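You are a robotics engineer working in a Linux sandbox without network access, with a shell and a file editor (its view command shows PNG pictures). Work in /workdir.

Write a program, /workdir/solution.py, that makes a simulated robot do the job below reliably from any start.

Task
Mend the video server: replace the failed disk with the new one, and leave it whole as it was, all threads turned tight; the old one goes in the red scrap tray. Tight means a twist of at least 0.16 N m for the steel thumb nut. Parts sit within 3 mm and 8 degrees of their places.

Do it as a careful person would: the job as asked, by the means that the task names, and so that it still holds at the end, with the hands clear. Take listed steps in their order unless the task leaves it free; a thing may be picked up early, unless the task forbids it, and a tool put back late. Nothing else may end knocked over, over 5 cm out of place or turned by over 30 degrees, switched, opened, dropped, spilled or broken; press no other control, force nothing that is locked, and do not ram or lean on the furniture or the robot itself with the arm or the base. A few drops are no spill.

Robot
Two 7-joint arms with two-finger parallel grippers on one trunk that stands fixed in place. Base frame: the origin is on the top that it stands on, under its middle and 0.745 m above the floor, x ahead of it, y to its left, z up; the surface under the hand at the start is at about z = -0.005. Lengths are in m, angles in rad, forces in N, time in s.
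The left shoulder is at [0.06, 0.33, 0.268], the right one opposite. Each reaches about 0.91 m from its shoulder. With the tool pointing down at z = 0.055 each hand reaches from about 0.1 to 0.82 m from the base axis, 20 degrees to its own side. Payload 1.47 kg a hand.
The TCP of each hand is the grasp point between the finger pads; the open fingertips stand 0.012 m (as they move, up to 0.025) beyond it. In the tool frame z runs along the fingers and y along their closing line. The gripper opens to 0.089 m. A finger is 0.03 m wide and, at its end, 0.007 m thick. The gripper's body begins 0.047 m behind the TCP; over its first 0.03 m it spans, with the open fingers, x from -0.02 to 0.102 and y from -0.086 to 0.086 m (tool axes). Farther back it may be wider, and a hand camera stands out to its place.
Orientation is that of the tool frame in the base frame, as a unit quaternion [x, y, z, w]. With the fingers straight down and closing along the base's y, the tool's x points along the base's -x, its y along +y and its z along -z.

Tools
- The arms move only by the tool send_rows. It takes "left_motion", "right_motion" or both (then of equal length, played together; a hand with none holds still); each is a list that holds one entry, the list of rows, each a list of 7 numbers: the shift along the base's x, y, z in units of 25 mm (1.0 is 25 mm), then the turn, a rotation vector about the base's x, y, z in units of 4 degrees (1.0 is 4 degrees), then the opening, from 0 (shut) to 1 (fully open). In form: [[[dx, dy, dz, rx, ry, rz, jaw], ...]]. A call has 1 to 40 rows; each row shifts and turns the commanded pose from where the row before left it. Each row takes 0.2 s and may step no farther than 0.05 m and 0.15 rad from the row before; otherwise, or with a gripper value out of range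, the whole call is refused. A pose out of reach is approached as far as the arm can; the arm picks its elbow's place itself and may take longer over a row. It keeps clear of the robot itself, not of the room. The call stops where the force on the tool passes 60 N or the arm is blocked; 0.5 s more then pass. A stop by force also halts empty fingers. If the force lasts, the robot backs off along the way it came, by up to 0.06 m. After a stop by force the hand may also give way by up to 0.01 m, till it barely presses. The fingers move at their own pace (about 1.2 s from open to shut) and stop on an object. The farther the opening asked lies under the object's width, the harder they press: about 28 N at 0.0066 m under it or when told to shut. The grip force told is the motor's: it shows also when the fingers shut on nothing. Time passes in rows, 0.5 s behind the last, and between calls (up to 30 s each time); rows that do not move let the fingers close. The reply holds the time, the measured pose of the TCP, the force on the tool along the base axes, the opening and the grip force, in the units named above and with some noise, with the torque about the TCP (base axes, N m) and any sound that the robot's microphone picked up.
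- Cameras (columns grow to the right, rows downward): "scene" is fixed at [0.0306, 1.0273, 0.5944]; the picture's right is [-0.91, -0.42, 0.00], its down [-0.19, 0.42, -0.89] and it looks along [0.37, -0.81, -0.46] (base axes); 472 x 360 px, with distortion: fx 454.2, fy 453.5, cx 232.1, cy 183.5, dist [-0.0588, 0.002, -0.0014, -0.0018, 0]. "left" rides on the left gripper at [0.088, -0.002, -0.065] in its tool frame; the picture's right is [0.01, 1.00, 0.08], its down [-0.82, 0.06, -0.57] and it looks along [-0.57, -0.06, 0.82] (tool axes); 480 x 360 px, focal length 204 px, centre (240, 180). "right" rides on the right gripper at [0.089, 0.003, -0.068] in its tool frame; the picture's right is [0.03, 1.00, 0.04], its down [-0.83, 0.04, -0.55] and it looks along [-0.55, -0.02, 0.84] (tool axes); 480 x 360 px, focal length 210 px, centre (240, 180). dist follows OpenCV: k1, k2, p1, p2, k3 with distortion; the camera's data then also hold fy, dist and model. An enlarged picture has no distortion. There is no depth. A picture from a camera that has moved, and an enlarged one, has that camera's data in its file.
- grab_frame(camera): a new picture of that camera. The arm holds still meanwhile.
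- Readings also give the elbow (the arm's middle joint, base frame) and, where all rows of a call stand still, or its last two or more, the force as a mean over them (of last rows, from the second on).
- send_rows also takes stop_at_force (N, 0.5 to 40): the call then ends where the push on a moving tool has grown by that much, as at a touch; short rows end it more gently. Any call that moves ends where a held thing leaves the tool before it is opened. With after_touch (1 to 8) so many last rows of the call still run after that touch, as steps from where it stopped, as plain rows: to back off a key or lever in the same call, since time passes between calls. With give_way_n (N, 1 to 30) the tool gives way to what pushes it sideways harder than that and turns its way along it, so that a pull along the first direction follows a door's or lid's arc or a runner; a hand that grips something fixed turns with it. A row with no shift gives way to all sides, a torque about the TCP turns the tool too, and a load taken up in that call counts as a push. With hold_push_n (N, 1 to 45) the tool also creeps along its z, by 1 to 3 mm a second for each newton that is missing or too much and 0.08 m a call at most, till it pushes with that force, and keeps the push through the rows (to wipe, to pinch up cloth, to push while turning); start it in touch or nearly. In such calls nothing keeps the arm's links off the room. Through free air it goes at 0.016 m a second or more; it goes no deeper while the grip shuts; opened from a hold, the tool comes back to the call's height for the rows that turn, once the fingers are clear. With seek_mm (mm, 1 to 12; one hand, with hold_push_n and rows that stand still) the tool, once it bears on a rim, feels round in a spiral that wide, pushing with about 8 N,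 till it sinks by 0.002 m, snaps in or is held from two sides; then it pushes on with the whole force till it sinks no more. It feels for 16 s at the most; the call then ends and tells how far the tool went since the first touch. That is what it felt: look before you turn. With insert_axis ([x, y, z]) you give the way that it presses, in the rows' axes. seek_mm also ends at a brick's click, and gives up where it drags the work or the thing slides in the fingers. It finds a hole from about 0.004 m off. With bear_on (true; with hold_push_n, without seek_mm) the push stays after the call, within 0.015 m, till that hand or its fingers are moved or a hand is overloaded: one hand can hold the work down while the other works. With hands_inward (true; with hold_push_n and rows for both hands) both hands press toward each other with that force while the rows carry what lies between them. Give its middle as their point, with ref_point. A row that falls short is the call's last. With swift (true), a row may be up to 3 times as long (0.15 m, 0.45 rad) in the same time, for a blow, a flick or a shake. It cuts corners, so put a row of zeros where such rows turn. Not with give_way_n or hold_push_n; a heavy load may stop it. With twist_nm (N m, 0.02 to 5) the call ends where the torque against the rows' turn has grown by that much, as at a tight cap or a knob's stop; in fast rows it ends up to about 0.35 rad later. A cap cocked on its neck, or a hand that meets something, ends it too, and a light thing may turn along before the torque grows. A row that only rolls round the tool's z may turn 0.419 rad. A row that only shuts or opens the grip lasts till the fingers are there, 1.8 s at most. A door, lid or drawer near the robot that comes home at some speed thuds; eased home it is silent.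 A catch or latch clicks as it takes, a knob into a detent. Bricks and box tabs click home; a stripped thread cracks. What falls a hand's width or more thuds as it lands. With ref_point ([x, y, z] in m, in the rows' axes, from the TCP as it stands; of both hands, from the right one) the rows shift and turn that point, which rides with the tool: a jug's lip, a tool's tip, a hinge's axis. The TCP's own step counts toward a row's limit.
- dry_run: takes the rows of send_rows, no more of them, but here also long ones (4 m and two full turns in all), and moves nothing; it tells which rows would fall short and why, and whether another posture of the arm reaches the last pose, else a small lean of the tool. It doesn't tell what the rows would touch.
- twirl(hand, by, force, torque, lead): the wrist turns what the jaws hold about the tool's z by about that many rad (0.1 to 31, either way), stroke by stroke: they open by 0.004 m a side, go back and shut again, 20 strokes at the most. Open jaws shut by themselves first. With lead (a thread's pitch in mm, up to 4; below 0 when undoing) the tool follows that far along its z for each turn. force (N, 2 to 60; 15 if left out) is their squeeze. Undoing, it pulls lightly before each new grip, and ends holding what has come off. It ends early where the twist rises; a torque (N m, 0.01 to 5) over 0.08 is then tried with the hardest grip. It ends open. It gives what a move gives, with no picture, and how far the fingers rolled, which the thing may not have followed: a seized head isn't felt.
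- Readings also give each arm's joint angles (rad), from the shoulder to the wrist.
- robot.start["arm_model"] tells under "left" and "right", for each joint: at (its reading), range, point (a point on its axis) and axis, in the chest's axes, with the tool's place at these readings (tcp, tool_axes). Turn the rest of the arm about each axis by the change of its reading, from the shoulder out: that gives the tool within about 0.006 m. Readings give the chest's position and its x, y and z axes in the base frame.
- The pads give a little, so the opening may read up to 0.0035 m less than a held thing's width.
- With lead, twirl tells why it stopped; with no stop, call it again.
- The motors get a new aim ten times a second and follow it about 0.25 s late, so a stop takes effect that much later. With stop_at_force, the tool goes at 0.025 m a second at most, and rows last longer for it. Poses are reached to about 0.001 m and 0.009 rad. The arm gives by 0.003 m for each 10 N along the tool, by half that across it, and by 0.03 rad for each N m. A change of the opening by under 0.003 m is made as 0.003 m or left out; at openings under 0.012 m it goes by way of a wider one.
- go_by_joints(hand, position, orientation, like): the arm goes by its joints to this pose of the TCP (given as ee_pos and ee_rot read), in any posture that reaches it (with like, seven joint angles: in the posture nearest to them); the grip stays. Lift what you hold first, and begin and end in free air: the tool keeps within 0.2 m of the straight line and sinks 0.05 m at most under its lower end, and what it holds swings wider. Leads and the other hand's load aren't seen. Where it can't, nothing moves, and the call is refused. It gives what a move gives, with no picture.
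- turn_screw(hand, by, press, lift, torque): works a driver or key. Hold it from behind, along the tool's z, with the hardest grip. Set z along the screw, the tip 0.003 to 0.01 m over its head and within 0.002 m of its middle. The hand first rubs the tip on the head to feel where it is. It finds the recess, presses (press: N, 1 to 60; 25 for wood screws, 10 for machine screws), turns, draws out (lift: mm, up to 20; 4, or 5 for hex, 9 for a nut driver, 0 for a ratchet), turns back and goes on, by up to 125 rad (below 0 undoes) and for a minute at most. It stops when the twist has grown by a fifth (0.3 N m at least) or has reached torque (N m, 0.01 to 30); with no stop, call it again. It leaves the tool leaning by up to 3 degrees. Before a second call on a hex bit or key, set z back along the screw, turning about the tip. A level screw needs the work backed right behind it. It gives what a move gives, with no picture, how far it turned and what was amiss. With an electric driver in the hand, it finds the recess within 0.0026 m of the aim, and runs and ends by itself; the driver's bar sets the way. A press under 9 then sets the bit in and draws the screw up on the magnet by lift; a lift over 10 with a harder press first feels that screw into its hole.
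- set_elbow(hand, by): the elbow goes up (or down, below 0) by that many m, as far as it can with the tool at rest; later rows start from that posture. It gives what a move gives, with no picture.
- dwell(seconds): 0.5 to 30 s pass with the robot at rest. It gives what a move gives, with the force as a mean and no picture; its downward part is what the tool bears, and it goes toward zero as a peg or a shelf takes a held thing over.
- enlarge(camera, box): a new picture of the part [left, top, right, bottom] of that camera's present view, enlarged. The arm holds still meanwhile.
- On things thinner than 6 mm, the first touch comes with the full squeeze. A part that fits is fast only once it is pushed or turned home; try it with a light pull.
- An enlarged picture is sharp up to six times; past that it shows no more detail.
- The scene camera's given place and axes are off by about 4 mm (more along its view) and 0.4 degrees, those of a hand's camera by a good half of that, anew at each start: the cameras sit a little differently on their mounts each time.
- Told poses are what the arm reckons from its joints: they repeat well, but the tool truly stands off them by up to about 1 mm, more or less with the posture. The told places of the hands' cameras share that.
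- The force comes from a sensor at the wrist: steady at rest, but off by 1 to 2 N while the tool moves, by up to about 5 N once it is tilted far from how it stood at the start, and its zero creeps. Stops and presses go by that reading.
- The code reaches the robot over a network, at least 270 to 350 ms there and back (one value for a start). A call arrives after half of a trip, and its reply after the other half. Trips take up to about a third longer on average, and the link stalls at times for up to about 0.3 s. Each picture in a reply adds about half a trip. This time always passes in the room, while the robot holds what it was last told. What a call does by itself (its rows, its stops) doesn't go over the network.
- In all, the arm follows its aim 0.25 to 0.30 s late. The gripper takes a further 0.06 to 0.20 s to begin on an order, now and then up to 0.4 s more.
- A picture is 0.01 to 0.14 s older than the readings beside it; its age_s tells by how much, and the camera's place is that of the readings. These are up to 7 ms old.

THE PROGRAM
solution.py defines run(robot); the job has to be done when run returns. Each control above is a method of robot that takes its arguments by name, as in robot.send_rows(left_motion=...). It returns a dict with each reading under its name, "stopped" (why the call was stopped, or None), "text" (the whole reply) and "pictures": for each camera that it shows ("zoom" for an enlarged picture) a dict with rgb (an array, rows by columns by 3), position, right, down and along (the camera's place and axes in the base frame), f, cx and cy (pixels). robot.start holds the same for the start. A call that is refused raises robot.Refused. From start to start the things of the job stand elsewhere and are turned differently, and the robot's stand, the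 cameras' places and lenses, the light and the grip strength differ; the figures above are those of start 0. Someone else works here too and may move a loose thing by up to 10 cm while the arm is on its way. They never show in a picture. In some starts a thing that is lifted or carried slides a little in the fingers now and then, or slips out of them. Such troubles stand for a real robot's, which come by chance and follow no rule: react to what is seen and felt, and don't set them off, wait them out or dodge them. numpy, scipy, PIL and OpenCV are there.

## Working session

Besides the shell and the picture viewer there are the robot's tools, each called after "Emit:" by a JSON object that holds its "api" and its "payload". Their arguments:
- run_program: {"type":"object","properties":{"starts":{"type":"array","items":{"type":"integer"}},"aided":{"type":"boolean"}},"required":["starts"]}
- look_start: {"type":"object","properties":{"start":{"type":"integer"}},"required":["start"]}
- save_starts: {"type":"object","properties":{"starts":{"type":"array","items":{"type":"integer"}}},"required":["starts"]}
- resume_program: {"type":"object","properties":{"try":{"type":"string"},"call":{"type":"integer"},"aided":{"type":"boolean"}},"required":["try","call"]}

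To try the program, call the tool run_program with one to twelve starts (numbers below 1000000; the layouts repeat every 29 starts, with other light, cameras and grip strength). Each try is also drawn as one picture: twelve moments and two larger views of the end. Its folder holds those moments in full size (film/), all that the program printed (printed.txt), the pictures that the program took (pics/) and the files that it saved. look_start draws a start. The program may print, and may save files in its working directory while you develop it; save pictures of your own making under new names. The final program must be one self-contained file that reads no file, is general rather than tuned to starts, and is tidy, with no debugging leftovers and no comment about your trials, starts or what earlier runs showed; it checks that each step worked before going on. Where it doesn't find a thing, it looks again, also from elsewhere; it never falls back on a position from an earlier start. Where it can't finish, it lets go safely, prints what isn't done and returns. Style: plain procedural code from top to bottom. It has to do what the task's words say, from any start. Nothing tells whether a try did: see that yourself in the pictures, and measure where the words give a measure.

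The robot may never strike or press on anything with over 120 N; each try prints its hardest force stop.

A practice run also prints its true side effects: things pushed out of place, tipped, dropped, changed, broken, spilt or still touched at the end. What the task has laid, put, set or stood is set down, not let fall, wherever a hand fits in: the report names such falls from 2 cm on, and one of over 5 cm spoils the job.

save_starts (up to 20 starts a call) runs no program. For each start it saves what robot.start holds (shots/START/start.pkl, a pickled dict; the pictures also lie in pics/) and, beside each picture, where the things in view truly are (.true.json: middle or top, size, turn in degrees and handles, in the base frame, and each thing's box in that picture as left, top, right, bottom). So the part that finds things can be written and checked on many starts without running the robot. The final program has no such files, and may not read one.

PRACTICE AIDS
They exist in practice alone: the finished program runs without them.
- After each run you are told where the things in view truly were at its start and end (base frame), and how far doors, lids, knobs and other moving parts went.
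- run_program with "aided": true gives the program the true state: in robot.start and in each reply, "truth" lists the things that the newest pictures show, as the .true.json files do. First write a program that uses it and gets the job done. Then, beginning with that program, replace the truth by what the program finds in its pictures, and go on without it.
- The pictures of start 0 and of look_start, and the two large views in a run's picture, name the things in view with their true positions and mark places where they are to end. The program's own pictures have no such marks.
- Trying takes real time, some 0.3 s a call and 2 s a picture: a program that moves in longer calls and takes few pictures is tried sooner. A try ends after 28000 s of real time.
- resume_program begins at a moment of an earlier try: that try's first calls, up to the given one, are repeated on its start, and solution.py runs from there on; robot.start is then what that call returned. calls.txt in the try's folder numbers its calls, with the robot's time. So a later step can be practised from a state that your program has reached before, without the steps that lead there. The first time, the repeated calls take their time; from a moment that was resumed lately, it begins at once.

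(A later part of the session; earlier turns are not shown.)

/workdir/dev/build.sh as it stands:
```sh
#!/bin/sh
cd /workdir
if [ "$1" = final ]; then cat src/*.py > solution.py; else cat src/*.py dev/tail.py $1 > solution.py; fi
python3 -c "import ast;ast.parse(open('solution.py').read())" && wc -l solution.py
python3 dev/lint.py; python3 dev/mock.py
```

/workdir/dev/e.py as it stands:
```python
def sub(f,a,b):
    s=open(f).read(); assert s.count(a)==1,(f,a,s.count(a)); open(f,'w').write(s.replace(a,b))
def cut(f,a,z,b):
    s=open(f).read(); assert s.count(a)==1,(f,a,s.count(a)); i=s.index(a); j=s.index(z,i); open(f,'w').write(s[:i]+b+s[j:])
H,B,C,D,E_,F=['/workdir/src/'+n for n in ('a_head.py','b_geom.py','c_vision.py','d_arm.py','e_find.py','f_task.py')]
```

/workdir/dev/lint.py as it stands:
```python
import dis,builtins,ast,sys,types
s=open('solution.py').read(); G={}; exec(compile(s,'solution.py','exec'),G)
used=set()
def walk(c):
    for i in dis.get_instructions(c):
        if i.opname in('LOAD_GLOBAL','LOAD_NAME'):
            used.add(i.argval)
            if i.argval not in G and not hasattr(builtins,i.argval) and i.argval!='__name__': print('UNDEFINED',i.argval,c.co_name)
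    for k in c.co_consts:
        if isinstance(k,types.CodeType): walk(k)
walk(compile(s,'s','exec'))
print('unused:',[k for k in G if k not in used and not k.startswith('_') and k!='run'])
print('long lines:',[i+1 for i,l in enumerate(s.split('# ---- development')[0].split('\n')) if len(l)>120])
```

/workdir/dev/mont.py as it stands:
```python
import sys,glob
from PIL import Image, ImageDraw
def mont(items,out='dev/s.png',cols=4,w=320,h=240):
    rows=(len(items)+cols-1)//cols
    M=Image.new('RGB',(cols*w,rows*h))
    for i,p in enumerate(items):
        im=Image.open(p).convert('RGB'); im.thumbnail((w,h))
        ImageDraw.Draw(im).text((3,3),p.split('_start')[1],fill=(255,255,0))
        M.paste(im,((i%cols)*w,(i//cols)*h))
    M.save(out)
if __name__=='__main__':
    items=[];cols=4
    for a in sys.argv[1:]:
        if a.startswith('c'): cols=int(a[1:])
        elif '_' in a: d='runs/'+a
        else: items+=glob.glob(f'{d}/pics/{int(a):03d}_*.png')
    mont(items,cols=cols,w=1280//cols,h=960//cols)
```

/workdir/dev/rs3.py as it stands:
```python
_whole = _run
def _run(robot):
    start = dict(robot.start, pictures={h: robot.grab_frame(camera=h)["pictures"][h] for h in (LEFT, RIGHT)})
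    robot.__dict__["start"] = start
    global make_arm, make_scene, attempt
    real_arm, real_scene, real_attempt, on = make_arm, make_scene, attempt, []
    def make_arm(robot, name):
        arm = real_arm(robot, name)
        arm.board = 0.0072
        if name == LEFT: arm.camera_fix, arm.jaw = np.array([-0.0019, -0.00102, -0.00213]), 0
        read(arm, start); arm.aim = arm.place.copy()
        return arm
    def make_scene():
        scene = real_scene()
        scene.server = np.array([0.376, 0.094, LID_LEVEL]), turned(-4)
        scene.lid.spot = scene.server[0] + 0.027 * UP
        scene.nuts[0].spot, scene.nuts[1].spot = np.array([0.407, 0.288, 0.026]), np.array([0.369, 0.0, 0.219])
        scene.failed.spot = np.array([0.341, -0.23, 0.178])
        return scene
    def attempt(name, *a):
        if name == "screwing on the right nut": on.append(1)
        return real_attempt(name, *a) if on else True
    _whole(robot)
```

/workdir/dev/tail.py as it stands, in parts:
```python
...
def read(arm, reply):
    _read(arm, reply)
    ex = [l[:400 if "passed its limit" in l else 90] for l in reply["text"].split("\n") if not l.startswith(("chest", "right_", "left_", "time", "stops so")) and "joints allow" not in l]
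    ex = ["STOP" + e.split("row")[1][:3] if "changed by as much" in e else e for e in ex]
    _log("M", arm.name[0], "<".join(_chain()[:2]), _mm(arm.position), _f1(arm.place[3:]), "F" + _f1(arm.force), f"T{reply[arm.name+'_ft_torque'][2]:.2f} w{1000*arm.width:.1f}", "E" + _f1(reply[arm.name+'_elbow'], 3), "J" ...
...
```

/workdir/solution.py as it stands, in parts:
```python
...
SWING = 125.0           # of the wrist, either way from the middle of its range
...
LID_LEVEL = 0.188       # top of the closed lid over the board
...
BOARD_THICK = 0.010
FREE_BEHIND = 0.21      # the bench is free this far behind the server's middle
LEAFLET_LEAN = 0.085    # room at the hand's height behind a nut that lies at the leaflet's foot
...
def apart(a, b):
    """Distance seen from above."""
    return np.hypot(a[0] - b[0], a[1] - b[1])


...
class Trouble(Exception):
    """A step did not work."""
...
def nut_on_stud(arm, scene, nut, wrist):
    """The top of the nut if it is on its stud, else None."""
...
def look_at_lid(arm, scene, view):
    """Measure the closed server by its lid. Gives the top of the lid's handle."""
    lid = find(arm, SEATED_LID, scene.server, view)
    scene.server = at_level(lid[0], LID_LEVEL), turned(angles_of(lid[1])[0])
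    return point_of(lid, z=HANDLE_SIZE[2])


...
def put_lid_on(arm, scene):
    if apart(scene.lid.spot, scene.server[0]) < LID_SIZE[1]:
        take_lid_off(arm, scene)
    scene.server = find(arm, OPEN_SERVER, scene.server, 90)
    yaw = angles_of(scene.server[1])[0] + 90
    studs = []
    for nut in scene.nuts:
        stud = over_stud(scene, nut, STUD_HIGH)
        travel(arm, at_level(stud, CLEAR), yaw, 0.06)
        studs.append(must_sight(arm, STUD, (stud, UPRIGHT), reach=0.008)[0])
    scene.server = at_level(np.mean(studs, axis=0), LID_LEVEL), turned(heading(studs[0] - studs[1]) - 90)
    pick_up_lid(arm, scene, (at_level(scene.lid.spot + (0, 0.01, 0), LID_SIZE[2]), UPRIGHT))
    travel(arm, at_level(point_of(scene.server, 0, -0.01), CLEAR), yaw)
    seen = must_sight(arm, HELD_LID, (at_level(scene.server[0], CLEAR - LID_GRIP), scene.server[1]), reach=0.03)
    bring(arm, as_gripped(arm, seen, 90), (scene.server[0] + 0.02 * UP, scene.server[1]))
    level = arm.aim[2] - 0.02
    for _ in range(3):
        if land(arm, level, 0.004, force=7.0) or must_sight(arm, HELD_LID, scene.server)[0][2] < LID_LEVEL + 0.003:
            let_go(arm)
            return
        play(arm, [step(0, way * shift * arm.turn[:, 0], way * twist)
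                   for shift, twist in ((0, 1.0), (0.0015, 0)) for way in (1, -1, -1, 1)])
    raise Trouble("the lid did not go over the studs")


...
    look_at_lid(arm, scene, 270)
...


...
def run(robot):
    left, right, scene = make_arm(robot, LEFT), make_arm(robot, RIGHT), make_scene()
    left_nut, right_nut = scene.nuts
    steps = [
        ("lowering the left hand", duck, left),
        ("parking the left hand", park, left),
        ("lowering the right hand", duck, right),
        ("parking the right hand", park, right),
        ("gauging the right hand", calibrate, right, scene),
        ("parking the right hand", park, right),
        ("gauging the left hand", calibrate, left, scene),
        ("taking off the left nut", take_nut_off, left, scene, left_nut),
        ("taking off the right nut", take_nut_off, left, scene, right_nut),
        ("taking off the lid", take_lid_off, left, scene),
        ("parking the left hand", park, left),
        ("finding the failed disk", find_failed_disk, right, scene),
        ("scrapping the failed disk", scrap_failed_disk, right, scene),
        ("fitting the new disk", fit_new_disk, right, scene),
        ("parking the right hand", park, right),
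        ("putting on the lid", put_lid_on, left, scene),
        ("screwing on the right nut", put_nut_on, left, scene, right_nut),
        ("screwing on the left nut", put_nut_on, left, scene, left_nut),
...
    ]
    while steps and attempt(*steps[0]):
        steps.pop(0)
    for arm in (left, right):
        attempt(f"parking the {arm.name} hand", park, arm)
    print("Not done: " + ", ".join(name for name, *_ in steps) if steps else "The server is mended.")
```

```bash
cd /workdir && rm -rf old/src_v9_rewind && cp -r src old/src_v9_rewind && cp old/src_v8/*.py src/ && python3 - <<'E'
exec(open('dev/e.py').read())
sub(H,'''BOARD_THICK = 0.010
''','''LID_OFF = 0.003         # the closed lid may lie this far off its place
BOARD_THICK = 0.010
''')
sub(F,'''    raise Trouble("the lid did not go over the studs")
''','''    raise Trouble("the lid did not go over the studs")


def check_lid(arm, scene):
    look_at_lid(arm, scene, 270)
    tops = [nut_on_stud(arm, scene, nut, SWING) for nut in scene.nuts]
    if any(top is None for top in tops) or apart(np.mean(tops, axis=0), scene.server[0]) > LID_OFF:
        raise Trouble("the lid is not centred under its nuts")
''')
sub(F,'''        ("screwing on the left nut", put_nut_on, left, scene, left_nut),
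''','''        ("screwing on the left nut", put_nut_on, left, scene, left_nut),
        ("making sure that the lid is in its place", check_lid, left, scene),
''')
E
diff -r old/src_v8 src; sh dev/build.sh final; md5sum solution.py; cat src/*.py dev/tail.py dev/rs3.py > solution.py
```

```text
diff -r old/src_v8/a_head.py src/a_head.py
36a37
> LID_OFF = 0.003         # the closed lid may lie this far off its place
diff -r old/src_v8/f_task.py src/f_task.py
279a280,286
> def check_lid(arm, scene):
>     look_at_lid(arm, scene, 270)
>     tops = [nut_on_stud(arm, scene, nut, SWING) for nut in scene.nuts]
>     if any(top is None for top in tops) or apart(np.mean(tops, axis=0), scene.server[0]) > LID_OFF:
>         raise Trouble("the lid is not centred under its nuts")
> 
> 
442a450
>         ("making sure that the lid is in its place", check_lid, left, scene),
1271 solution.py
unused: []
long lines: []
mock: 306 calls 653s: The server is mended.
mock faults ok
524b453bb20f08d2187b4ec38a69051c  solution.py
```

Emit:
{"api": "resume_program", "payload": {"try": "063_start2056", "call": 389}}

```text
start 2056: the program ran to its end; ended at 1836 s after 405 calls; force stops 0; side effects: none; picture: runs/072_start2056/film.png
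truly, at the start (base frame, m): server lid middle [0.376, 0.094, 0.205], turned -94.0 degrees; new disk middle [0.342, -0.087, 0.092], turned 85.0 degrees; steel thumb nut middle [0.383, 0.187, 0.203], turned -94.0 degrees; steel thumb nut middle [0.37, 0.0, 0.203], turned -94.0 degrees; red scrap tray top [0.341, -0.23, 0.012], turned 87.0 degrees; video server middle [0.376, 0.094, 0.107], turned -94.0 degrees; red scrap tray middle [0.341, -0.23, 0.025], turned 87.0 degrees; grey kitting board middle [0.36, 0.102, 0.023], turned -95.0 degrees
truly, at the end (base frame, m): server lid middle [0.381, 0.094, 0.204], turned -94.0 degrees; steel thumb nut middle [0.382, 0.187, 0.203], turned -86.0 degrees; steel thumb nut middle [0.369, 0.0, 0.203], turned -163.0 degrees; failed disk middle [0.341, -0.23, 0.096], turned -93.0 degrees; red scrap tray top [0.341, -0.23, 0.012], turned 87.0 degrees; red scrap tray middle [0.341, -0.23, 0.025], turned 87.0 degrees; teal t-shirt middle [0.487, -0.518, 0.042], its own corners (two of the hem, then the upper outer ends) [[0.474, -0.646, 0.003], [0.465, -0.504, 0.003], [0.603, -0.628, 0.002], [0.419, -0.587, 0.002]], the middle of its top edge [0.531, -0.389, 0.006], 13% lying open; grey tote middle [0.507, -0.519, 0.039], turned -5.0 degrees; server leaflet middle [0.672, 0.405, 0.13], turned -96.0 degrees
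screwing on the left nut: the left nut slipped out of the fingers
screwing on the left nut: the left nut slipped out of the fingers
screwing on the left nut: the left nut slipped out of the fingers
screwing on the left nut: the left nut slipped out of the fingers
making sure that the lid is in its place: the lid is not centred under its nuts
making sure that the lid is in its place: the lid is not centred under its nuts
making sure that the lid is in its place: the lid is not centred under its nuts
making sure that the lid is in its place: the lid is not centred under its nuts
making sure that the lid is in its place: the lid is not centred under its nuts
making sure that the lid is in its place: the lid is not centred under its nuts
making sure that the lid is in its place: the lid is not centred under its nuts
making sure that the lid is in its place: the lid is not centred under its nuts
Not done: making sure that the lid is in its place
```

```bash
cd /workdir && sh dev/build.sh final && md5sum solution.py && rm -rf old/src_v10 && cp -r src old/src_v10 && cp solution.py old/solution_final_073.py && grep -nE "_log|open\(|truth|import " solution.py
```

```text
1271 solution.py
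unused: []
long lines: []
mock: 306 calls 653s: The server is mended.
mock faults ok
524b453bb20f08d2187b4ec38a69051c  solution.py
8:from functools import partial
9:from types import SimpleNamespace
11:import cv2
12:import numpy as np
13:from scipy.spatial.transform import Rotation
```

Emit:
{"api": "run_program", "payload": {"starts": [2068,2069,2070,2071,2072,2073,2074,2075,2076,2078,2079,2080]}}

```text
start 2068: the program ran to its end; ended at 1085 s after 420 calls; force stops 0; side effects: none; picture: runs/073_start2068/film.png
truly, at the start (base frame, m): server lid middle [0.355, 0.08, 0.2], turned -79.0 degrees; new disk middle [0.366, -0.109, 0.088], turned 96.0 degrees; steel thumb nut middle [0.337, 0.172, 0.199], turned -79.0 degrees; steel thumb nut middle [0.374, -0.013, 0.199], turned -79.0 degrees; red scrap tray top [0.394, -0.229, 0.007], turned 102.0 degrees; video server middle [0.355, 0.08, 0.103], turned -79.0 degrees; red scrap tray middle [0.394, -0.229, 0.021], turned 102.0 degrees; grey kitting board middle [0.345, 0.08, 0.018], turned -84.0 degrees
truly, at the end (base frame, m): server lid middle [0.355, 0.08, 0.2], turned -79.0 degrees; steel thumb nut middle [0.337, 0.172, 0.199], turned -9.0 degrees; steel thumb nut middle [0.374, -0.012, 0.199], turned -9.0 degrees; failed disk middle [0.392, -0.228, 0.092], turned -79.0 degrees; red scrap tray top [0.394, -0.229, 0.007], turned 102.0 degrees; red scrap tray middle [0.394, -0.229, 0.021], turned 102.0 degrees; server leaflet middle [0.611, 0.411, 0.126], turned -84.0 degrees; teal t-shirt middle [0.594, -0.502, 0.038], its own corners (two of the hem, then the upper outer ends) [[0.607, -0.63, -0.001], [0.57, -0.493, -0.002], [0.731, -0.587, -0.002], [0.542, -0.584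, -0.002]], the middle of its top edge [0.611, -0.367, 0.002], 13% lying open
The server is mended.

start 2069: the program ran to its end; ended at 1183 s after 491 calls; force stops 0; side effects: none; picture: runs/073_start2069/film.png
truly, at the start (base frame, m): server lid middle [0.366, 0.12, 0.198], turned -82.0 degrees; new disk middle [0.373, -0.067, 0.086], turned 93.0 degrees; steel thumb nut middle [0.353, 0.213, 0.197], turned -82.0 degrees; steel thumb nut middle [0.38, 0.027, 0.197], turned -82.0 degrees; red scrap tray top [0.382, -0.212, 0.005], turned 93.0 degrees; video server middle [0.366, 0.12, 0.101], turned -82.0 degrees; green kitting board middle [0.546, 0.134, 0.731], turned -87.0 degrees
truly, at the end (base frame, m): server lid middle [0.366, 0.119, 0.198], turned -82.0 degrees; steel thumb nut middle [0.354, 0.213, 0.197], turned -11.0 degrees; steel thumb nut middle [0.38, 0.027, 0.197], turned -74.0 degrees; failed disk middle [0.381, -0.213, 0.09], turned -86.0 degrees; red scrap tray top [0.382, -0.212, 0.005], turned 93.0 degrees; red scrap tray middle [0.382, -0.212, 0.018], turned 93.0 degrees; server leaflet middle [0.636, 0.5, 0.124], turned -87.0 degrees; teal t-shirt middle [0.582, -0.47, 0.036], its own corners (two of the hem, then the upper outer ends) [[0.589, -0.599, -0.003], [0.559, -0.46, -0.004], [0.715, -0.562, -0.004], [0.526, -0.55, -0.004]], the middle of its top edge [0.606, -0.336, 0.0], 13% lying open; terminal block middle [0.426, 0.475, 0.744], turned -87.0 degrees; terminal block middle [0.423, 0.512, 0.744], turned -87.0 degrees; video server middle [0.367, 0.12, 0.101], turned -82.0 degrees; grey tote middle [0.603, -0.469, 0.034], turned 3.0 degrees
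fitting the new disk: the new disk slipped out of the fingers
screwing on the right nut: the right nut slid in the fingers
screwing on the right nut: the right nut slid in the fingers
The server is mended.

start 2070: the program ran to its end; ended at 768 s after 363 calls; force stops 0; side effects: nvr failed was dropped, not set down; picture: runs/073_start2070/film.png
truly, at the start (base frame, m): server lid middle [0.4, 0.125, 0.198], turned -102.0 degrees; new disk middle [0.379, -0.069, 0.086], turned 87.0 degrees; steel thumb nut middle [0.419, 0.217, 0.197], turned -102.0 degrees; steel thumb nut middle [0.381, 0.033, 0.197], turned -102.0 degrees; red scrap tray top [0.384, -0.203, 0.005], turned 85.0 degrees; video server middle [0.4, 0.125, 0.101], turned -102.0 degrees
truly, at the end (base frame, m): server lid middle [0.4, 0.46, 0.013], turned -90.0 degrees; server disk middle [0.411, 0.178, 0.098], turned -102.0 degrees; server disk middle [0.404, 0.143, 0.098], turned -102.0 degrees; new disk middle [0.379, -0.069, 0.086], turned 87.0 degrees; server disk middle [0.389, 0.072, 0.098], turned -102.0 degrees; steel thumb nut middle [0.43, 0.32, 0.009], turned -39.0 degrees; steel thumb nut middle [0.37, 0.321, 0.009], turned -24.0 degrees; failed disk middle [0.458, -0.268, 0.051], turned 113.0 degrees; red scrap tray top [0.369, -0.193, 0.005], turned 80.0 degrees; red scrap tray middle [0.369, -0.193, 0.02], turned 80.0 degrees; teal t-shirt middle [0.541, -0.513, 0.035], its own corners (two of the hem, then the upper outer ends) [[0.539, -0.642, -0.003], [0.519, -0.502, -0.004], [0.669, -0.613, -0.004], [0.479, -0.59, -0.004]], the middle of its top edge [0.576, -0.381, 0.0], 13% lying open; grey tote middle [0.561, -0.513, 0.036], turned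 0.0 degrees; video server middle [0.4, 0.125, 0.101], turned -102.0 degrees; server leaflet middle [0.693, 0.435, 0.124], turned -93.0 degrees
scrapping the failed disk: the failed disk slipped out of the fingers
scrapping the failed disk: the disk was not found
scrapping the failed disk: the disk was not found
scrapping the failed disk: the disk was not found
scrapping the failed disk: the disk was not found
scrapping the failed disk: the disk was not found
scrapping the failed disk: the disk was not found
scrapping the failed disk: the disk was not found
Not done: scrapping the failed disk, fitting the new disk, parking the right hand, putting on the lid, screwing on the right nut, screwing on the left nut, making sure that the lid is in its place

start 2071: the program ran to its end; ended at 1187 s after 435 calls; force stops 0; side effects: none; picture: runs/073_start2071/film.png
truly, at the start (base frame, m): server lid middle [0.335, 0.141, 0.206], turned -80.0 degrees; new disk middle [0.355, -0.06, 0.093], turned 91.0 degrees; steel thumb nut middle [0.318, 0.233, 0.205], turned -80.0 degrees; steel thumb nut middle [0.352, 0.048, 0.205], turned -80.0 degrees; red scrap tray top [0.364, -0.194, 0.013], turned 82.0 degrees; video server middle [0.335, 0.141, 0.108], turned -80.0 degrees; grey kitting board middle [0.352, 0.13, 0.024], turned -89.0 degrees
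truly, at the end (base frame, m): server lid middle [0.335, 0.142, 0.206], turned -80.0 degrees; steel thumb nut middle [0.318, 0.234, 0.205], turned -10.0 degrees; steel thumb nut middle [0.351, 0.049, 0.205], turned -35.0 degrees; failed disk middle [0.363, -0.193, 0.097], turned -98.0 degrees; red scrap tray top [0.364, -0.194, 0.013], turned 82.0 degrees; red scrap tray middle [0.364, -0.194, 0.027], turned 82.0 degrees; teal t-shirt middle [0.545, -0.472, 0.043], its own corners (two of the hem, then the upper outer ends) [[0.547, -0.601, 0.004], [0.522, -0.461, 0.004], [0.673, -0.57, 0.004], [0.486, -0.549, 0.004]], the middle of its top edge [0.575, -0.339, 0.007], 13% lying open; server leaflet middle [0.64, 0.493, 0.132], turned -88.0 degrees; grey tote middle [0.566, -0.471, 0.041], turned 1.0 degrees; video server middle [0.335, 0.141, 0.108], turned -80.0 degrees
screwing on the right nut: the right nut slid in the fingers
The server is mended.

start 2072: the program ran to its end; ended at 1002 s after 413 calls; force stops 0; side effects: none; picture: runs/073_start2072/film.png
truly, at the start (base frame, m): server lid middle [0.34, 0.094, 0.205], turned -85.0 degrees; new disk middle [0.356, -0.096, 0.092], turned 95.0 degrees; steel thumb nut middle [0.332, 0.187, 0.204], turned -85.0 degrees; steel thumb nut middle [0.348, 0.0, 0.204], turned -85.0 degrees; red scrap tray top [0.386, -0.221, 0.012], turned 91.0 degrees; video server middle [0.34, 0.094, 0.107], turned -85.0 degrees
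truly, at the end (base frame, m): server lid middle [0.341, 0.094, 0.205], turned -85.0 degrees; steel thumb nut middle [0.332, 0.188, 0.204], turned -20.0 degrees; steel thumb nut middle [0.348, 0.0, 0.204], turned -11.0 degrees; failed disk middle [0.387, -0.223, 0.097], turned -88.0 degrees; red scrap tray top [0.386, -0.221, 0.012], turned 91.0 degrees; red scrap tray middle [0.386, -0.221, 0.026], turned 91.0 degrees; server leaflet middle [0.605, 0.442, 0.13], turned -83.0 degrees; teal t-shirt middle [0.574, -0.495, 0.043], its own corners (two of the hem, then the upper outer ends) [[0.584, -0.623, 0.004], [0.55, -0.485, 0.003], [0.708, -0.583, 0.003], [0.519, -0.575, 0.003]], the middle of its top edge [0.594, -0.36, 0.006], 13% lying open; grey tote middle [0.594, -0.492, 0.044], turned 5.0 degrees
The server is mended.

start 2073: the program ran to its end; ended at 1057 s after 430 calls; force stops 0; side effects: none; picture: runs/073_start2073/film.png
truly, at the start (base frame, m): server lid middle [0.33, 0.089, 0.2], turned -99.0 degrees; new disk middle [0.363, -0.098, 0.087], turned 95.0 degrees; steel thumb nut middle [0.345, 0.182, 0.199], turned -99.0 degrees; steel thumb nut middle [0.316, -0.004, 0.199], turned -99.0 degrees; red scrap tray top [0.376, -0.232, 0.007], turned 92.0 degrees; video server middle [0.33, 0.089, 0.102], turned -99.0 degrees; green kitting board middle [0.531, 0.107, 0.732], turned -85.0 degrees; red scrap tray middle [0.376, -0.232, 0.022], turned 92.0 degrees; grey kitting board middle [0.347, 0.091, 0.018], turned -85.0 degrees
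truly, at the end (base frame, m): server lid middle [0.33, 0.09, 0.2], turned -99.0 degrees; steel thumb nut middle [0.345, 0.182, 0.199], turned -32.0 degrees; steel thumb nut middle [0.316, -0.004, 0.199], turned -28.0 degrees; failed disk middle [0.375, -0.235, 0.091], turned -88.0 degrees; red scrap tray top [0.376, -0.232, 0.007], turned 92.0 degrees; red scrap tray middle [0.376, -0.232, 0.021], turned 92.0 degrees; server leaflet middle [0.599, 0.466, 0.125], turned -87.0 degrees; teal t-shirt middle [0.582, -0.496, 0.038], its own corners (two of the hem, then the upper outer ends) [[0.592, -0.625, -0.002], [0.558, -0.487, -0.002], [0.716, -0.585, -0.002], [0.528, -0.577, -0.002]], the middle of its top edge [0.602, -0.362, 0.001], 13% lying open
putting on the lid: the lid slipped out of the fingers
The server is mended.

start 2074: the program ran to its end; ended at 1085 s after 454 calls; force stops 0; side effects: none; picture: runs/073_start2074/film.png
truly, at the start (base frame, m): server lid middle [0.354, 0.074, 0.204], turned -89.0 degrees; new disk middle [0.329, -0.109, 0.091], turned 85.0 degrees; steel thumb nut middle [0.352, 0.168, 0.203], turned -89.0 degrees; steel thumb nut middle [0.355, -0.02, 0.203], turned -89.0 degrees; red scrap tray top [0.315, -0.253, 0.011], turned 85.0 degrees; video server middle [0.354, 0.074, 0.106], turned -89.0 degrees; red scrap tray middle [0.315, -0.253, 0.025], turned 85.0 degrees; grey kitting board middle [0.347, 0.08, 0.022], turned -95.0 degrees
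truly, at the end (base frame, m): server lid middle [0.354, 0.075, 0.204], turned -89.0 degrees; steel thumb nut middle [0.351, 0.168, 0.203], turned -22.0 degrees; steel thumb nut middle [0.355, -0.02, 0.203], turned -23.0 degrees; failed disk middle [0.314, -0.255, 0.095], turned -96.0 degrees; red scrap tray top [0.315, -0.253, 0.011], turned 85.0 degrees; red scrap tray middle [0.315, -0.253, 0.025], turned 85.0 degrees; teal t-shirt middle [0.473, -0.54, 0.042], its own corners (two of the hem, then the upper outer ends) [[0.46, -0.668, 0.002], [0.451, -0.526, 0.002], [0.589, -0.651, 0.002], [0.405, -0.61, 0.002]], the middle of its top edge [0.517, -0.411, 0.005], 13% lying open; grey tote middle [0.494, -0.541, 0.043], turned -5.0 degrees; server leaflet middle [0.659, 0.33, 0.129], turned -94.0 degrees
fitting the new disk: the new disk slipped out of the fingers
fitting the new disk: the new disk slipped out of the fingers
The server is mended.

start 2075: the program ran to its end; ended at 963 s after 409 calls; force stops 0; side effects: none; picture: runs/073_start2075/film.png
truly, at the start (base frame, m): server lid middle [0.372, 0.143, 0.204], turned -81.0 degrees; new disk middle [0.395, -0.068, 0.091], turned 96.0 degrees; steel thumb nut middle [0.358, 0.236, 0.203], turned -81.0 degrees; steel thumb nut middle [0.387, 0.05, 0.203], turned -81.0 degrees; red scrap tray top [0.423, -0.19, 0.011], turned 86.0 degrees; video server middle [0.372, 0.143, 0.106], turned -81.0 degrees
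truly, at the end (base frame, m): server lid middle [0.373, 0.143, 0.204], turned -81.0 degrees; steel thumb nut middle [0.359, 0.236, 0.203], turned -12.0 degrees; steel thumb nut middle [0.387, 0.05, 0.203], turned -11.0 degrees; failed disk middle [0.422, -0.192, 0.096], turned -94.0 degrees; red scrap tray top [0.423, -0.19, 0.011], turned 86.0 degrees; red scrap tray middle [0.423, -0.19, 0.026], turned 86.0 degrees; server leaflet middle [0.628, 0.471, 0.13], turned -87.0 degrees; video server middle [0.373, 0.143, 0.106], turned -81.0 degrees; teal t-shirt middle [0.624, -0.461, 0.042], its own corners (two of the hem, then the upper outer ends) [[0.637, -0.589, 0.003], [0.6, -0.452, 0.002], [0.761, -0.545, 0.002], [0.572, -0.543, 0.002]], the middle of its top edge [0.641, -0.325, 0.005], 13% lying open
The server is mended.

start 2076: the program ran to its end; ended at 982 s after 408 calls; force stops 0; side effects: none; picture: runs/073_start2076/film.png
truly, at the start (base frame, m): server lid middle [0.295, 0.066, 0.199], turned -89.0 degrees; new disk middle [0.299, -0.124, 0.087], turned 91.0 degrees; steel thumb nut middle [0.293, 0.16, 0.198], turned -89.0 degrees; steel thumb nut middle [0.297, -0.028, 0.198], turned -89.0 degrees; red scrap tray top [0.302, -0.269, 0.006], turned 91.0 degrees; video server middle [0.295, 0.066, 0.102], turned -89.0 degrees; red scrap tray middle [0.302, -0.269, 0.021], turned 91.0 degrees; grey kitting board middle [0.295, 0.066, 0.017], turned -89.0 degrees; server leaflet middle [0.578, 0.383, 0.125], turned -91.0 degrees; green kitting board middle [0.48, 0.07, 0.732], turned -89.0 degrees; terminal block middle [0.375, 0.268, 0.745], turned -89.0 degrees; steel power box middle [0.48, 0.07, 0.77],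 turned -89.0 degrees; terminal block middle [0.375, 0.305, 0.745], turned -89.0 degrees; terminal block middle [0.374, 0.342, 0.745], turned -89.0 degrees
truly, at the end (base frame, m): server lid middle [0.294, 0.067, 0.199], turned -89.0 degrees; steel thumb nut middle [0.292, 0.16, 0.198], turned -14.0 degrees; steel thumb nut middle [0.296, -0.028, 0.198], turned -18.0 degrees; failed disk middle [0.303, -0.268, 0.091], turned -90.0 degrees; red scrap tray top [0.302, -0.269, 0.006], turned 91.0 degrees; red scrap tray middle [0.302, -0.269, 0.021], turned 91.0 degrees; server leaflet middle [0.578, 0.383, 0.125], turned -91.0 degrees; teal t-shirt middle [0.492, -0.535, 0.037], its own corners (two of the hem, then the upper outer ends) [[0.494, -0.664, -0.002], [0.469, -0.524, -0.002], [0.621, -0.632, -0.003], [0.433, -0.613, -0.003]], the middle of its top edge [0.521, -0.402, 0.001], 13% lying open; terminal block middle [0.371, 0.453, 0.745], turned -89.0 degrees; grey tote middle [0.513, -0.535, 0.038], turned 1.0 degrees; terminal block middle [0.372, 0.416, 0.745], turned -89.0 degrees; terminal block middle [0.373, 0.379, 0.745], turned -89.0 degrees; terminal block middle [0.374, 0.342, 0.745], turned -89.0 degrees
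The server is mended.

start 2078: the program ran to its end; ended at 1087 s after 449 calls; force stops 0; side effects: none; picture: runs/073_start2078/film.png
truly, at the start (base frame, m): server lid middle [0.342, 0.134, 0.2], turned -83.0 degrees; new disk middle [0.338, -0.064, 0.087], turned 91.0 degrees; steel thumb nut middle [0.331, 0.228, 0.199], turned -83.0 degrees; steel thumb nut middle [0.354, 0.041, 0.199], turned -83.0 degrees; red scrap tray top [0.338, -0.217, 0.007], turned 90.0 degrees; video server middle [0.342, 0.134, 0.102], turned -83.0 degrees; green kitting board middle [0.521, 0.129, 0.732], turned -89.0 degrees; red scrap tray middle [0.338, -0.217, 0.02], turned 90.0 degrees; grey kitting board middle [0.336, 0.126, 0.018], turned -89.0 degrees; server leaflet middle [0.617, 0.427, 0.125], turned -91.0 degrees
truly, at the end (base frame, m): server lid middle [0.343, 0.135, 0.2], turned -83.0 degrees; steel thumb nut middle [0.33, 0.228, 0.199], turned -13.0 degrees; steel thumb nut middle [0.353, 0.041, 0.199], turned 136.0 degrees; failed disk middle [0.339, -0.217, 0.091], turned -90.0 degrees; red scrap tray top [0.338, -0.217, 0.007], turned 90.0 degrees; red scrap tray middle [0.338, -0.217, 0.02], turned 90.0 degrees; teal t-shirt middle [0.528, -0.477, 0.037], its own corners (two of the hem, then the upper outer ends) [[0.529, -0.606, -0.002], [0.505, -0.466, -0.002], [0.656, -0.575, -0.002], [0.468, -0.553, -0.002]], the middle of its top edge [0.558, -0.344, 0.001], 13% lying open; server leaflet middle [0.617, 0.427, 0.125], turned -91.0 degrees; grey tote middle [0.549, -0.476, 0.036], turned 1.0 degrees; video server middle [0.342, 0.134, 0.102], turned -83.0 degrees
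The server is mended.

start 2079: the program ran to its end; ended at 1047 s after 432 calls; force stops 0; side effects: none; picture: runs/073_start2079/film.png
truly, at the start (base frame, m): server lid middle [0.325, 0.134, 0.206], turned -88.0 degrees; new disk middle [0.316, -0.055, 0.093], turned 92.0 degrees; steel thumb nut middle [0.322, 0.228, 0.205], turned -88.0 degrees; steel thumb nut middle [0.328, 0.04, 0.205], turned -88.0 degrees; red scrap tray top [0.327, -0.212, 0.013], turned 95.0 degrees; relay middle [0.392, -0.077, 0.753], turned -88.0 degrees; brass thumb nut middle [0.395, -0.147, 0.747], turned -88.0 degrees; terminal block middle [0.385, 0.338, 0.751], turned -88.0 degrees; steel power box middle [0.493, 0.142, 0.776], turned -88.0 degrees; green kitting board middle [0.493, 0.142, 0.738], turned -88.0 degrees; terminal block middle [0.383, 0.375, 0.751], turned -88.0 degrees; terminal block middle [0.382, 0.412, 0.751], turned -88.0 degrees; terminal block middle [0.38, 0.449, 0.751], turned -88.0 degrees; video server middle [0.325, 0.134, 0.108], turned -88.0 degrees; terminal block middle [0.379, 0.486, 0.751], turned -88.0 degrees; red scrap tray middle [0.327, -0.212, 0.027], turned 95.0 degrees
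truly, at the end (base frame, m): server lid middle [0.325, 0.134, 0.206], turned -88.0 degrees; steel thumb nut middle [0.322, 0.228, 0.205], turned -17.0 degrees; steel thumb nut middle [0.328, 0.04, 0.205], turned -20.0 degrees; failed disk middle [0.326, -0.213, 0.097], turned -85.0 degrees; red scrap tray top [0.327, -0.211, 0.013], turned 95.0 degrees; red scrap tray middle [0.327, -0.211, 0.027], turned 95.0 degrees; server leaflet middle [0.58, 0.516, 0.131], turned -85.0 degrees; teal t-shirt middle [0.517, -0.462, 0.044], its own corners (two of the hem, then the upper outer ends) [[0.521, -0.591, 0.004], [0.493, -0.452, 0.004], [0.647, -0.557, 0.004], [0.459, -0.541, 0.004]], the middle of its top edge [0.543, -0.329, 0.007], 13% lying open; grey tote middle [0.537, -0.461, 0.045], turned 2.0 degrees; terminal block middle [0.379, 0.486, 0.751], turned -88.0 degrees; terminal block middle [0.38, 0.449, 0.751], turned -88.0 degrees; terminal block middle [0.377, 0.523, 0.751], turned -88.0 degrees; terminal block middle [0.382, 0.412, 0.751], turned -88.0 degrees; video server middle [0.325, 0.134, 0.108], turned -88.0 degrees; terminal block middle [0.383, 0.375, 0.751], turned -88.0 degrees; terminal block middle [0.385, 0.338, 0.751], turned -88.0 degrees
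screwing on the right nut: the right nut slipped out of the fingers
The server is mended.

start 2080: the program ran to its end; ended at 1115 s after 453 calls; force stops 0; side effects: none; picture: runs/073_start2080/film.png
truly, at the start (base frame, m): server lid middle [0.295, 0.098, 0.205], turned -89.0 degrees; new disk middle [0.297, -0.092, 0.092], turned 91.0 degrees; steel thumb nut middle [0.294, 0.192, 0.204], turned -89.0 degrees; steel thumb nut middle [0.296, 0.004, 0.204], turned -89.0 degrees; red scrap tray top [0.306, -0.229, 0.012], turned -96.0 degrees; video server middle [0.295, 0.098, 0.107], turned -89.0 degrees; grey kitting board middle [0.295, 0.098, 0.023], turned -89.0 degrees; red scrap tray middle [0.306, -0.229, 0.026], turned -96.0 degrees; server leaflet middle [0.585, 0.466, 0.13], turned -88.0 degrees
truly, at the end (base frame, m): server lid middle [0.296, 0.098, 0.205], turned -89.0 degrees; steel thumb nut middle [0.294, 0.192, 0.204], turned -25.0 degrees; steel thumb nut middle [0.295, 0.004, 0.204], turned 67.0 degrees; failed disk middle [0.306, -0.229, 0.096], turned -96.0 degrees; red scrap tray top [0.306, -0.229, 0.012], turned -96.0 degrees; red scrap tray middle [0.306, -0.229, 0.026], turned -96.0 degrees; server leaflet middle [0.585, 0.466, 0.13], turned -88.0 degrees; teal t-shirt middle [0.485, -0.506, 0.043], its own corners (two of the hem, then the upper outer ends) [[0.486, -0.635, 0.003], [0.462, -0.495, 0.003], [0.613, -0.604, 0.003], [0.425, -0.582, 0.003]], the middle of its top edge [0.516, -0.373, 0.006], 13% lying open; grey tote middle [0.506, -0.505, 0.042], turned 1.0 degrees
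fitting the new disk: the new disk slipped out of the fingers
putting on the lid: the lid is not to be seen where it should be
The server is mended.
```

View /workdir/runs/073_start2070/film.png

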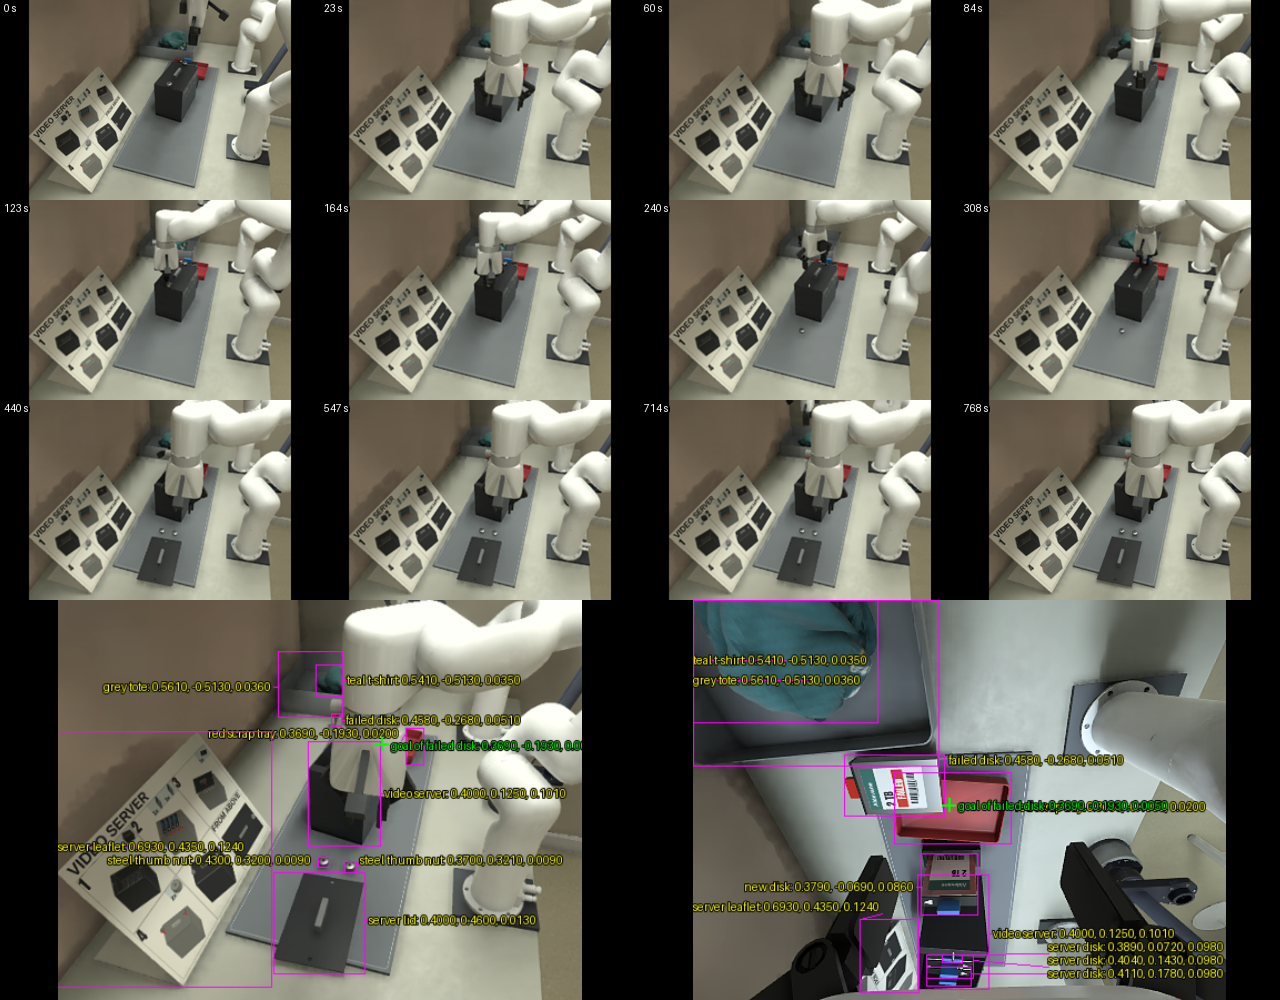

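```bash
cd /workdir && md5sum solution.py && ls runs/073_start2070/ runs/073_start2070/film && ls runs/073_start2070/pics | grep png | tr '\n' ' ' | cut -c1-2500; echo; sed -n '165,215p' runs/073_start2070/calls.txt | tr '\n' ';'
```

```text
524b453bb20f08d2187b4ec38a69051c  solution.py
runs/073_start2070/:
calls.txt
film
film.png
pics
printed.txt
solution.py

runs/073_start2070/film:
00_0s.png
01_23s.png
02_60s.png
03_84s.png
04_123s.png
05_164s.png
06_240s.png
07_308s.png
08_440s.png
09_547s.png
10_714s.png
11_768s.png
000_left.png 000_right.png 000_scene.png 022_right.png 024_zoom.png 028_zoom.png 032_zoom.png 034_zoom.png 062_left.png 064_zoom.png 068_zoom.png 072_zoom.png 074_zoom.png 094_left.png 097_zoom.png 100_zoom.png 136_left.png 138_zoom.png 140_zoom.png 170_left.png 196_zoom.png 197_zoom.png 202_right.png 205_right.png 210_zoom.png 211_zoom.png 231_right.png 237_zoom.png 238_zoom.png 241_right.png 244_right.png 247_right.png 251_right.png 254_right.png 257_right.png 261_zoom.png 262_zoom.png 265_right.png 269_right.png 272_right.png 275_right.png 278_right.png 281_right.png 286_zoom.png 287_zoom.png 290_right.png 293_right.png 296_right.png 299_right.png 303_right.png 306_right.png 310_zoom.png 311_zoom.png 314_right.png 318_right.png 322_right.png 325_right.png 329_right.png 332_right.png 337_zoom.png 338_zoom.png 342_right.png 345_right.png 348_right.png 351_right.png 355_right.png 359_right.png 364_zoom.png 365_zoom.png 368_right.png 371_right.png 374_right.png 377_right.png 382_right.png 385_right.png 390_zoom.png 391_zoom.png 394_right.png 397_right.png 400_right.png 403_right.png 408_right.png 

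165 412.1 s set_elbow;166 413.3 s send_rows;167 413.6 s grab_frame;168 416.2 s send_rows;169 417.8 s send_rows;170 419.5 s send_rows;171 419.9 s enlarge;172 420.5 s enlarge;173 424.6 s send_rows;174 427.1 s send_rows;175 430.8 s send_rows;176 431.9 s send_rows;177 433.1 s send_rows;178 434.6 s send_rows;179 437.5 s send_rows;180 439.1 s send_rows;181 440.1 s send_rows;182 441.2 s send_rows;183 442.2 s send_rows;184 443.3 s send_rows;185 444.3 s send_rows;186 446.9 s send_rows;187 448.9 s send_rows;188 450.7 s send_rows;189 453.5 s send_rows;190 456.4 s send_rows;191 456.8 s grab_frame;192 458.4 s set_elbow;193 460.8 s send_rows;194 462.6 s send_rows;195 464.3 s send_rows;196 464.6 s enlarge;197 465.2 s enlarge;198 468.2 s send_rows;199 470.2 s send_rows;200 470.5 s grab_frame;201 473.9 s send_rows;202 476.9 s send_rows;203 477.2 s grab_frame;204 481.4 s send_rows;205 484.4 s send_rows;206 484.7 s grab_frame;207 487.5 s send_rows;208 489.1 s send_rows;209 489.4 s grab_frame;210 493.2 s send_rows;211 495.9 s send_rows;212 496.2 s grab_frame;213 499.5 s send_rows;214 502.4 s send_rows;215 502.8 s grab_frame;
```

```bash
cd /workdir && grep -l "the disk was not found" runs/*/printed.txt; for d in $(grep -l "the disk was not found" runs/*/printed.txt); do echo $d; grep -v "Not done" $d | sort | uniq -c; done; cat dev/load.py | head -40; cat runs/073_start2070/pics/231_right.json; python3 dev/mont.py c3 073_start2070 231 241 244 247 251 254
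```

```text
runs/024_start1/printed.txt
runs/024_start2/printed.txt
runs/024_start24/printed.txt
runs/024_start40/printed.txt
runs/025_start34/printed.txt
runs/025_start38/printed.txt
runs/048_start2006/printed.txt
runs/073_start2070/printed.txt
runs/024_start1/printed.txt
      1 DROP ['move', 'travel'] (347.3,-156.1,389.8)
      1 scrapping the failed disk: the disk was not found
      1 scrapping the failed disk: the failed disk slipped out of the fingers
runs/024_start2/printed.txt
      1 DROP ['move', 'travel'] (320.2,-20.8,389.7)
      1 scrapping the failed disk: the disk was not found
      1 scrapping the failed disk: the failed disk slipped out of the fingers
runs/024_start24/printed.txt
      1 DROP ['move', 'travel'] (331.3,-84.8,389.9)
      1 scrapping the failed disk: the disk was not found
      1 scrapping the failed disk: the failed disk slipped out of the fingers
runs/024_start40/printed.txt
      1 DROP ['move', 'travel'] (385.2,-13.4,390.2)
      1 fitting the new disk: the disk was not found
      1 fitting the new disk: the new disk slipped out of the fingers
runs/025_start34/printed.txt
      1 DROP (399.3,-162.3,254.5)
      2 scrapping the failed disk: the disk was not found
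      1 scrapping the failed disk: the failed disk slipped out of the fingers
      1 taking off the lid: the lid slipped out of the fingers
runs/025_start38/printed.txt
      1 DROP (394.5,-230.7,244.4)
      2 scrapping the failed disk: the disk was not found
      1 scrapping the failed disk: the failed disk slipped out of the fingers
runs/048_start2006/printed.txt
      7 scrapping the failed disk: the disk was not found
      1 scrapping the failed disk: the failed disk slipped out of the fingers
runs/073_start2070/printed.txt
      7 scrapping the failed disk: the disk was not found
      1 scrapping the failed disk: the failed disk slipped out of the fingers
import glob, json, re, os, sys, numpy as np
from PIL import Image
exec(''.join(open(f).read() for f in sorted(glob.glob('/workdir/src/*.py'))))
def tup(s): return np.array([float(x) for x in s.split(',')])
def camof(png):
    j=json.load(open(png[:-4]+'.json')); j=j.get('camera',j)
    cam={k:np.array(j[k],float) for k in ('position','right','down','along')}
    cam.update({k:float(j[k]) for k in ('f','cx','cy')}); cam['rgb']=np.array(Image.open(png).convert('RGB'))
    return cam
def shots(d, model):
    """yields (name, cam, found pose, guess, hand pos, hand turn, support, context)"""
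    calls=[int(l.split()[0]) for l in open(d+'/calls.txt') if l.split()[3] in ('grab_frame','enlarge')]
    pics=[p for p in sorted(glob.glob(d+'/pics/*.png'),key=lambda p:int(os.path.basename(p).split('_')[0])) if not os.path.basename(p).startswith('000')]
    if len(calls)!=len(pics): return
    pic=dict(zip(calls,pics)); fix={}; 
    for l in open(d+'/log.txt'):
        s=l.split()
        if len(s)<4 or not s[0].isdigit(): continue
        t=re.findall(r'\(([-\d.,]+)\)',l)
        if s[2]=='R' and s[3]=='calibrate': fix[s[4][0]]=(tup(t[0])/1000,float(s[-1])/1000)
        if s[2]=='M': arm=s[3]; pos=tup(t[0])/1000; turn=turned(*tup(t[1]))
        if s[2]=='V' and s[3]==model and arm in fix and int(s[0]) in pic:
            cam=camof(pic[int(s[0])]); cam['position']=cam['position']+turn@fix[arm][0]-fix[arm][1]*UP
            p=tup(t[0])/1000
            yield pic[int(s[0])].replace('runs/','').replace('/pics/',':')[:-9], cam, (p,turned(*tup(t[2]))), p-tup(t[1])/1000, pos, turn, tup(t[3])[0]
{"position": [0.259, -0.1474, 0.4344], "right": [0.5596, 0.8288, -0.0078], "down": [0.7216, -0.4826, 0.4963], "along": [0.4075, -0.2834, -0.8681], "f": 195.1, "cx": 240.0, "cy": 180.0, "age_s": 0.05}
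```

View /workdir/dev/s.png

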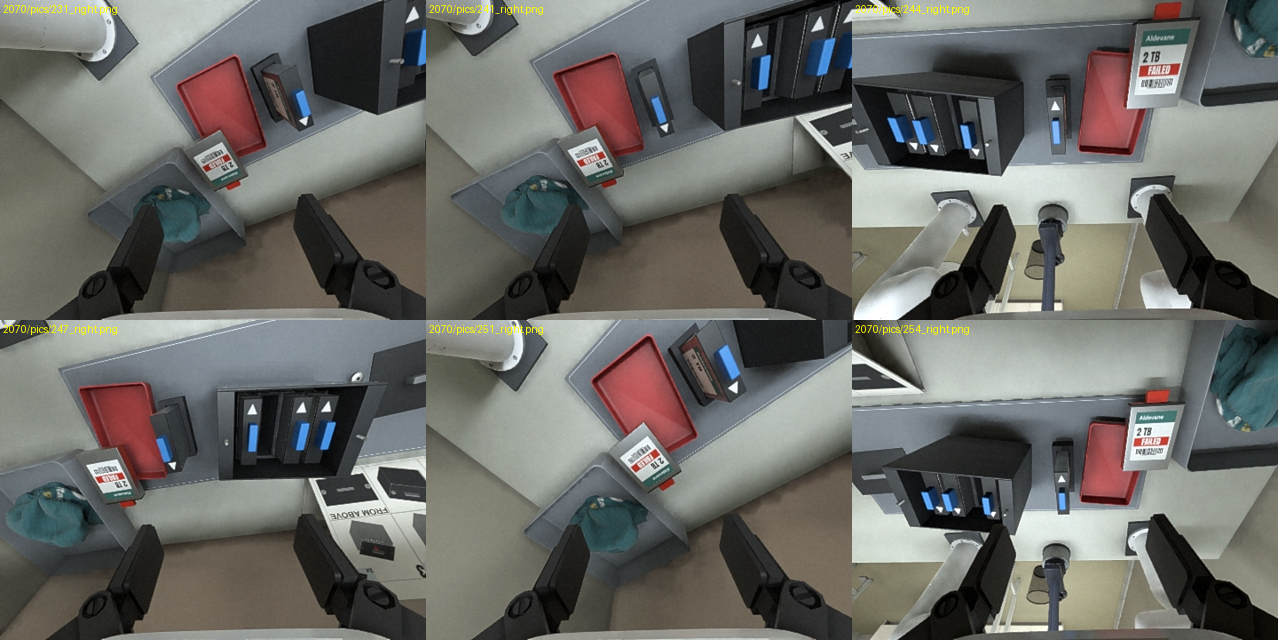

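```bash
cd /workdir && python3 - <<'E'
from PIL import Image, ImageDraw
ds="024_start1 024_start2 024_start24 024_start40 025_start34 025_start38 048_start2006 073_start2070".split()
M=Image.new('RGB',(1600,600))
for i,d in enumerate(ds):
    im=Image.open(f'runs/{d}/film.png').convert('RGB')
    import glob,os
    ps=sorted(glob.glob(f'runs/{d}/pics/*_right.png'),key=lambda p:int(os.path.basename(p).split('_')[0]))
    p=ps[-4]; print(d,[os.path.basename(q)[:3] for q in ps[-7:]])
    c=Image.open(p).convert('RGB').resize((400,300)); ImageDraw.Draw(c).text((3,3),d,fill=(255,255,0))
    M.paste(c,((i%4)*400,(i//4)*300))
M.save('dev/s.png')
E
ls old
```

```text
024_start1 ['171', '173', '178', '180', '183', '185', '187']
024_start2 ['174', '177', '182', '184', '186', '189', '191']
024_start24 ['172', '174', '177', '179', '181', '184', '186']
024_start40 ['188', '204', '208', '210', '212', '214', '216']
025_start34 ['209', '211', '216', '218', '221', '223', '225']
025_start38 ['186', '188', '194', '196', '198', '201', '203']
048_start2006 ['272', '274', '277', '279', '281', '283', '285']
073_start2070 ['382', '385', '394', '397', '400', '403', '408']
solution_final_029.py
solution_final_054.py
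solution_final_063.py
solution_final_073.py
src_v1
src_v10
src_v2
src_v3
src_v4
src_v5
src_v6
src_v7
src_v8
src_v9_rewind
```

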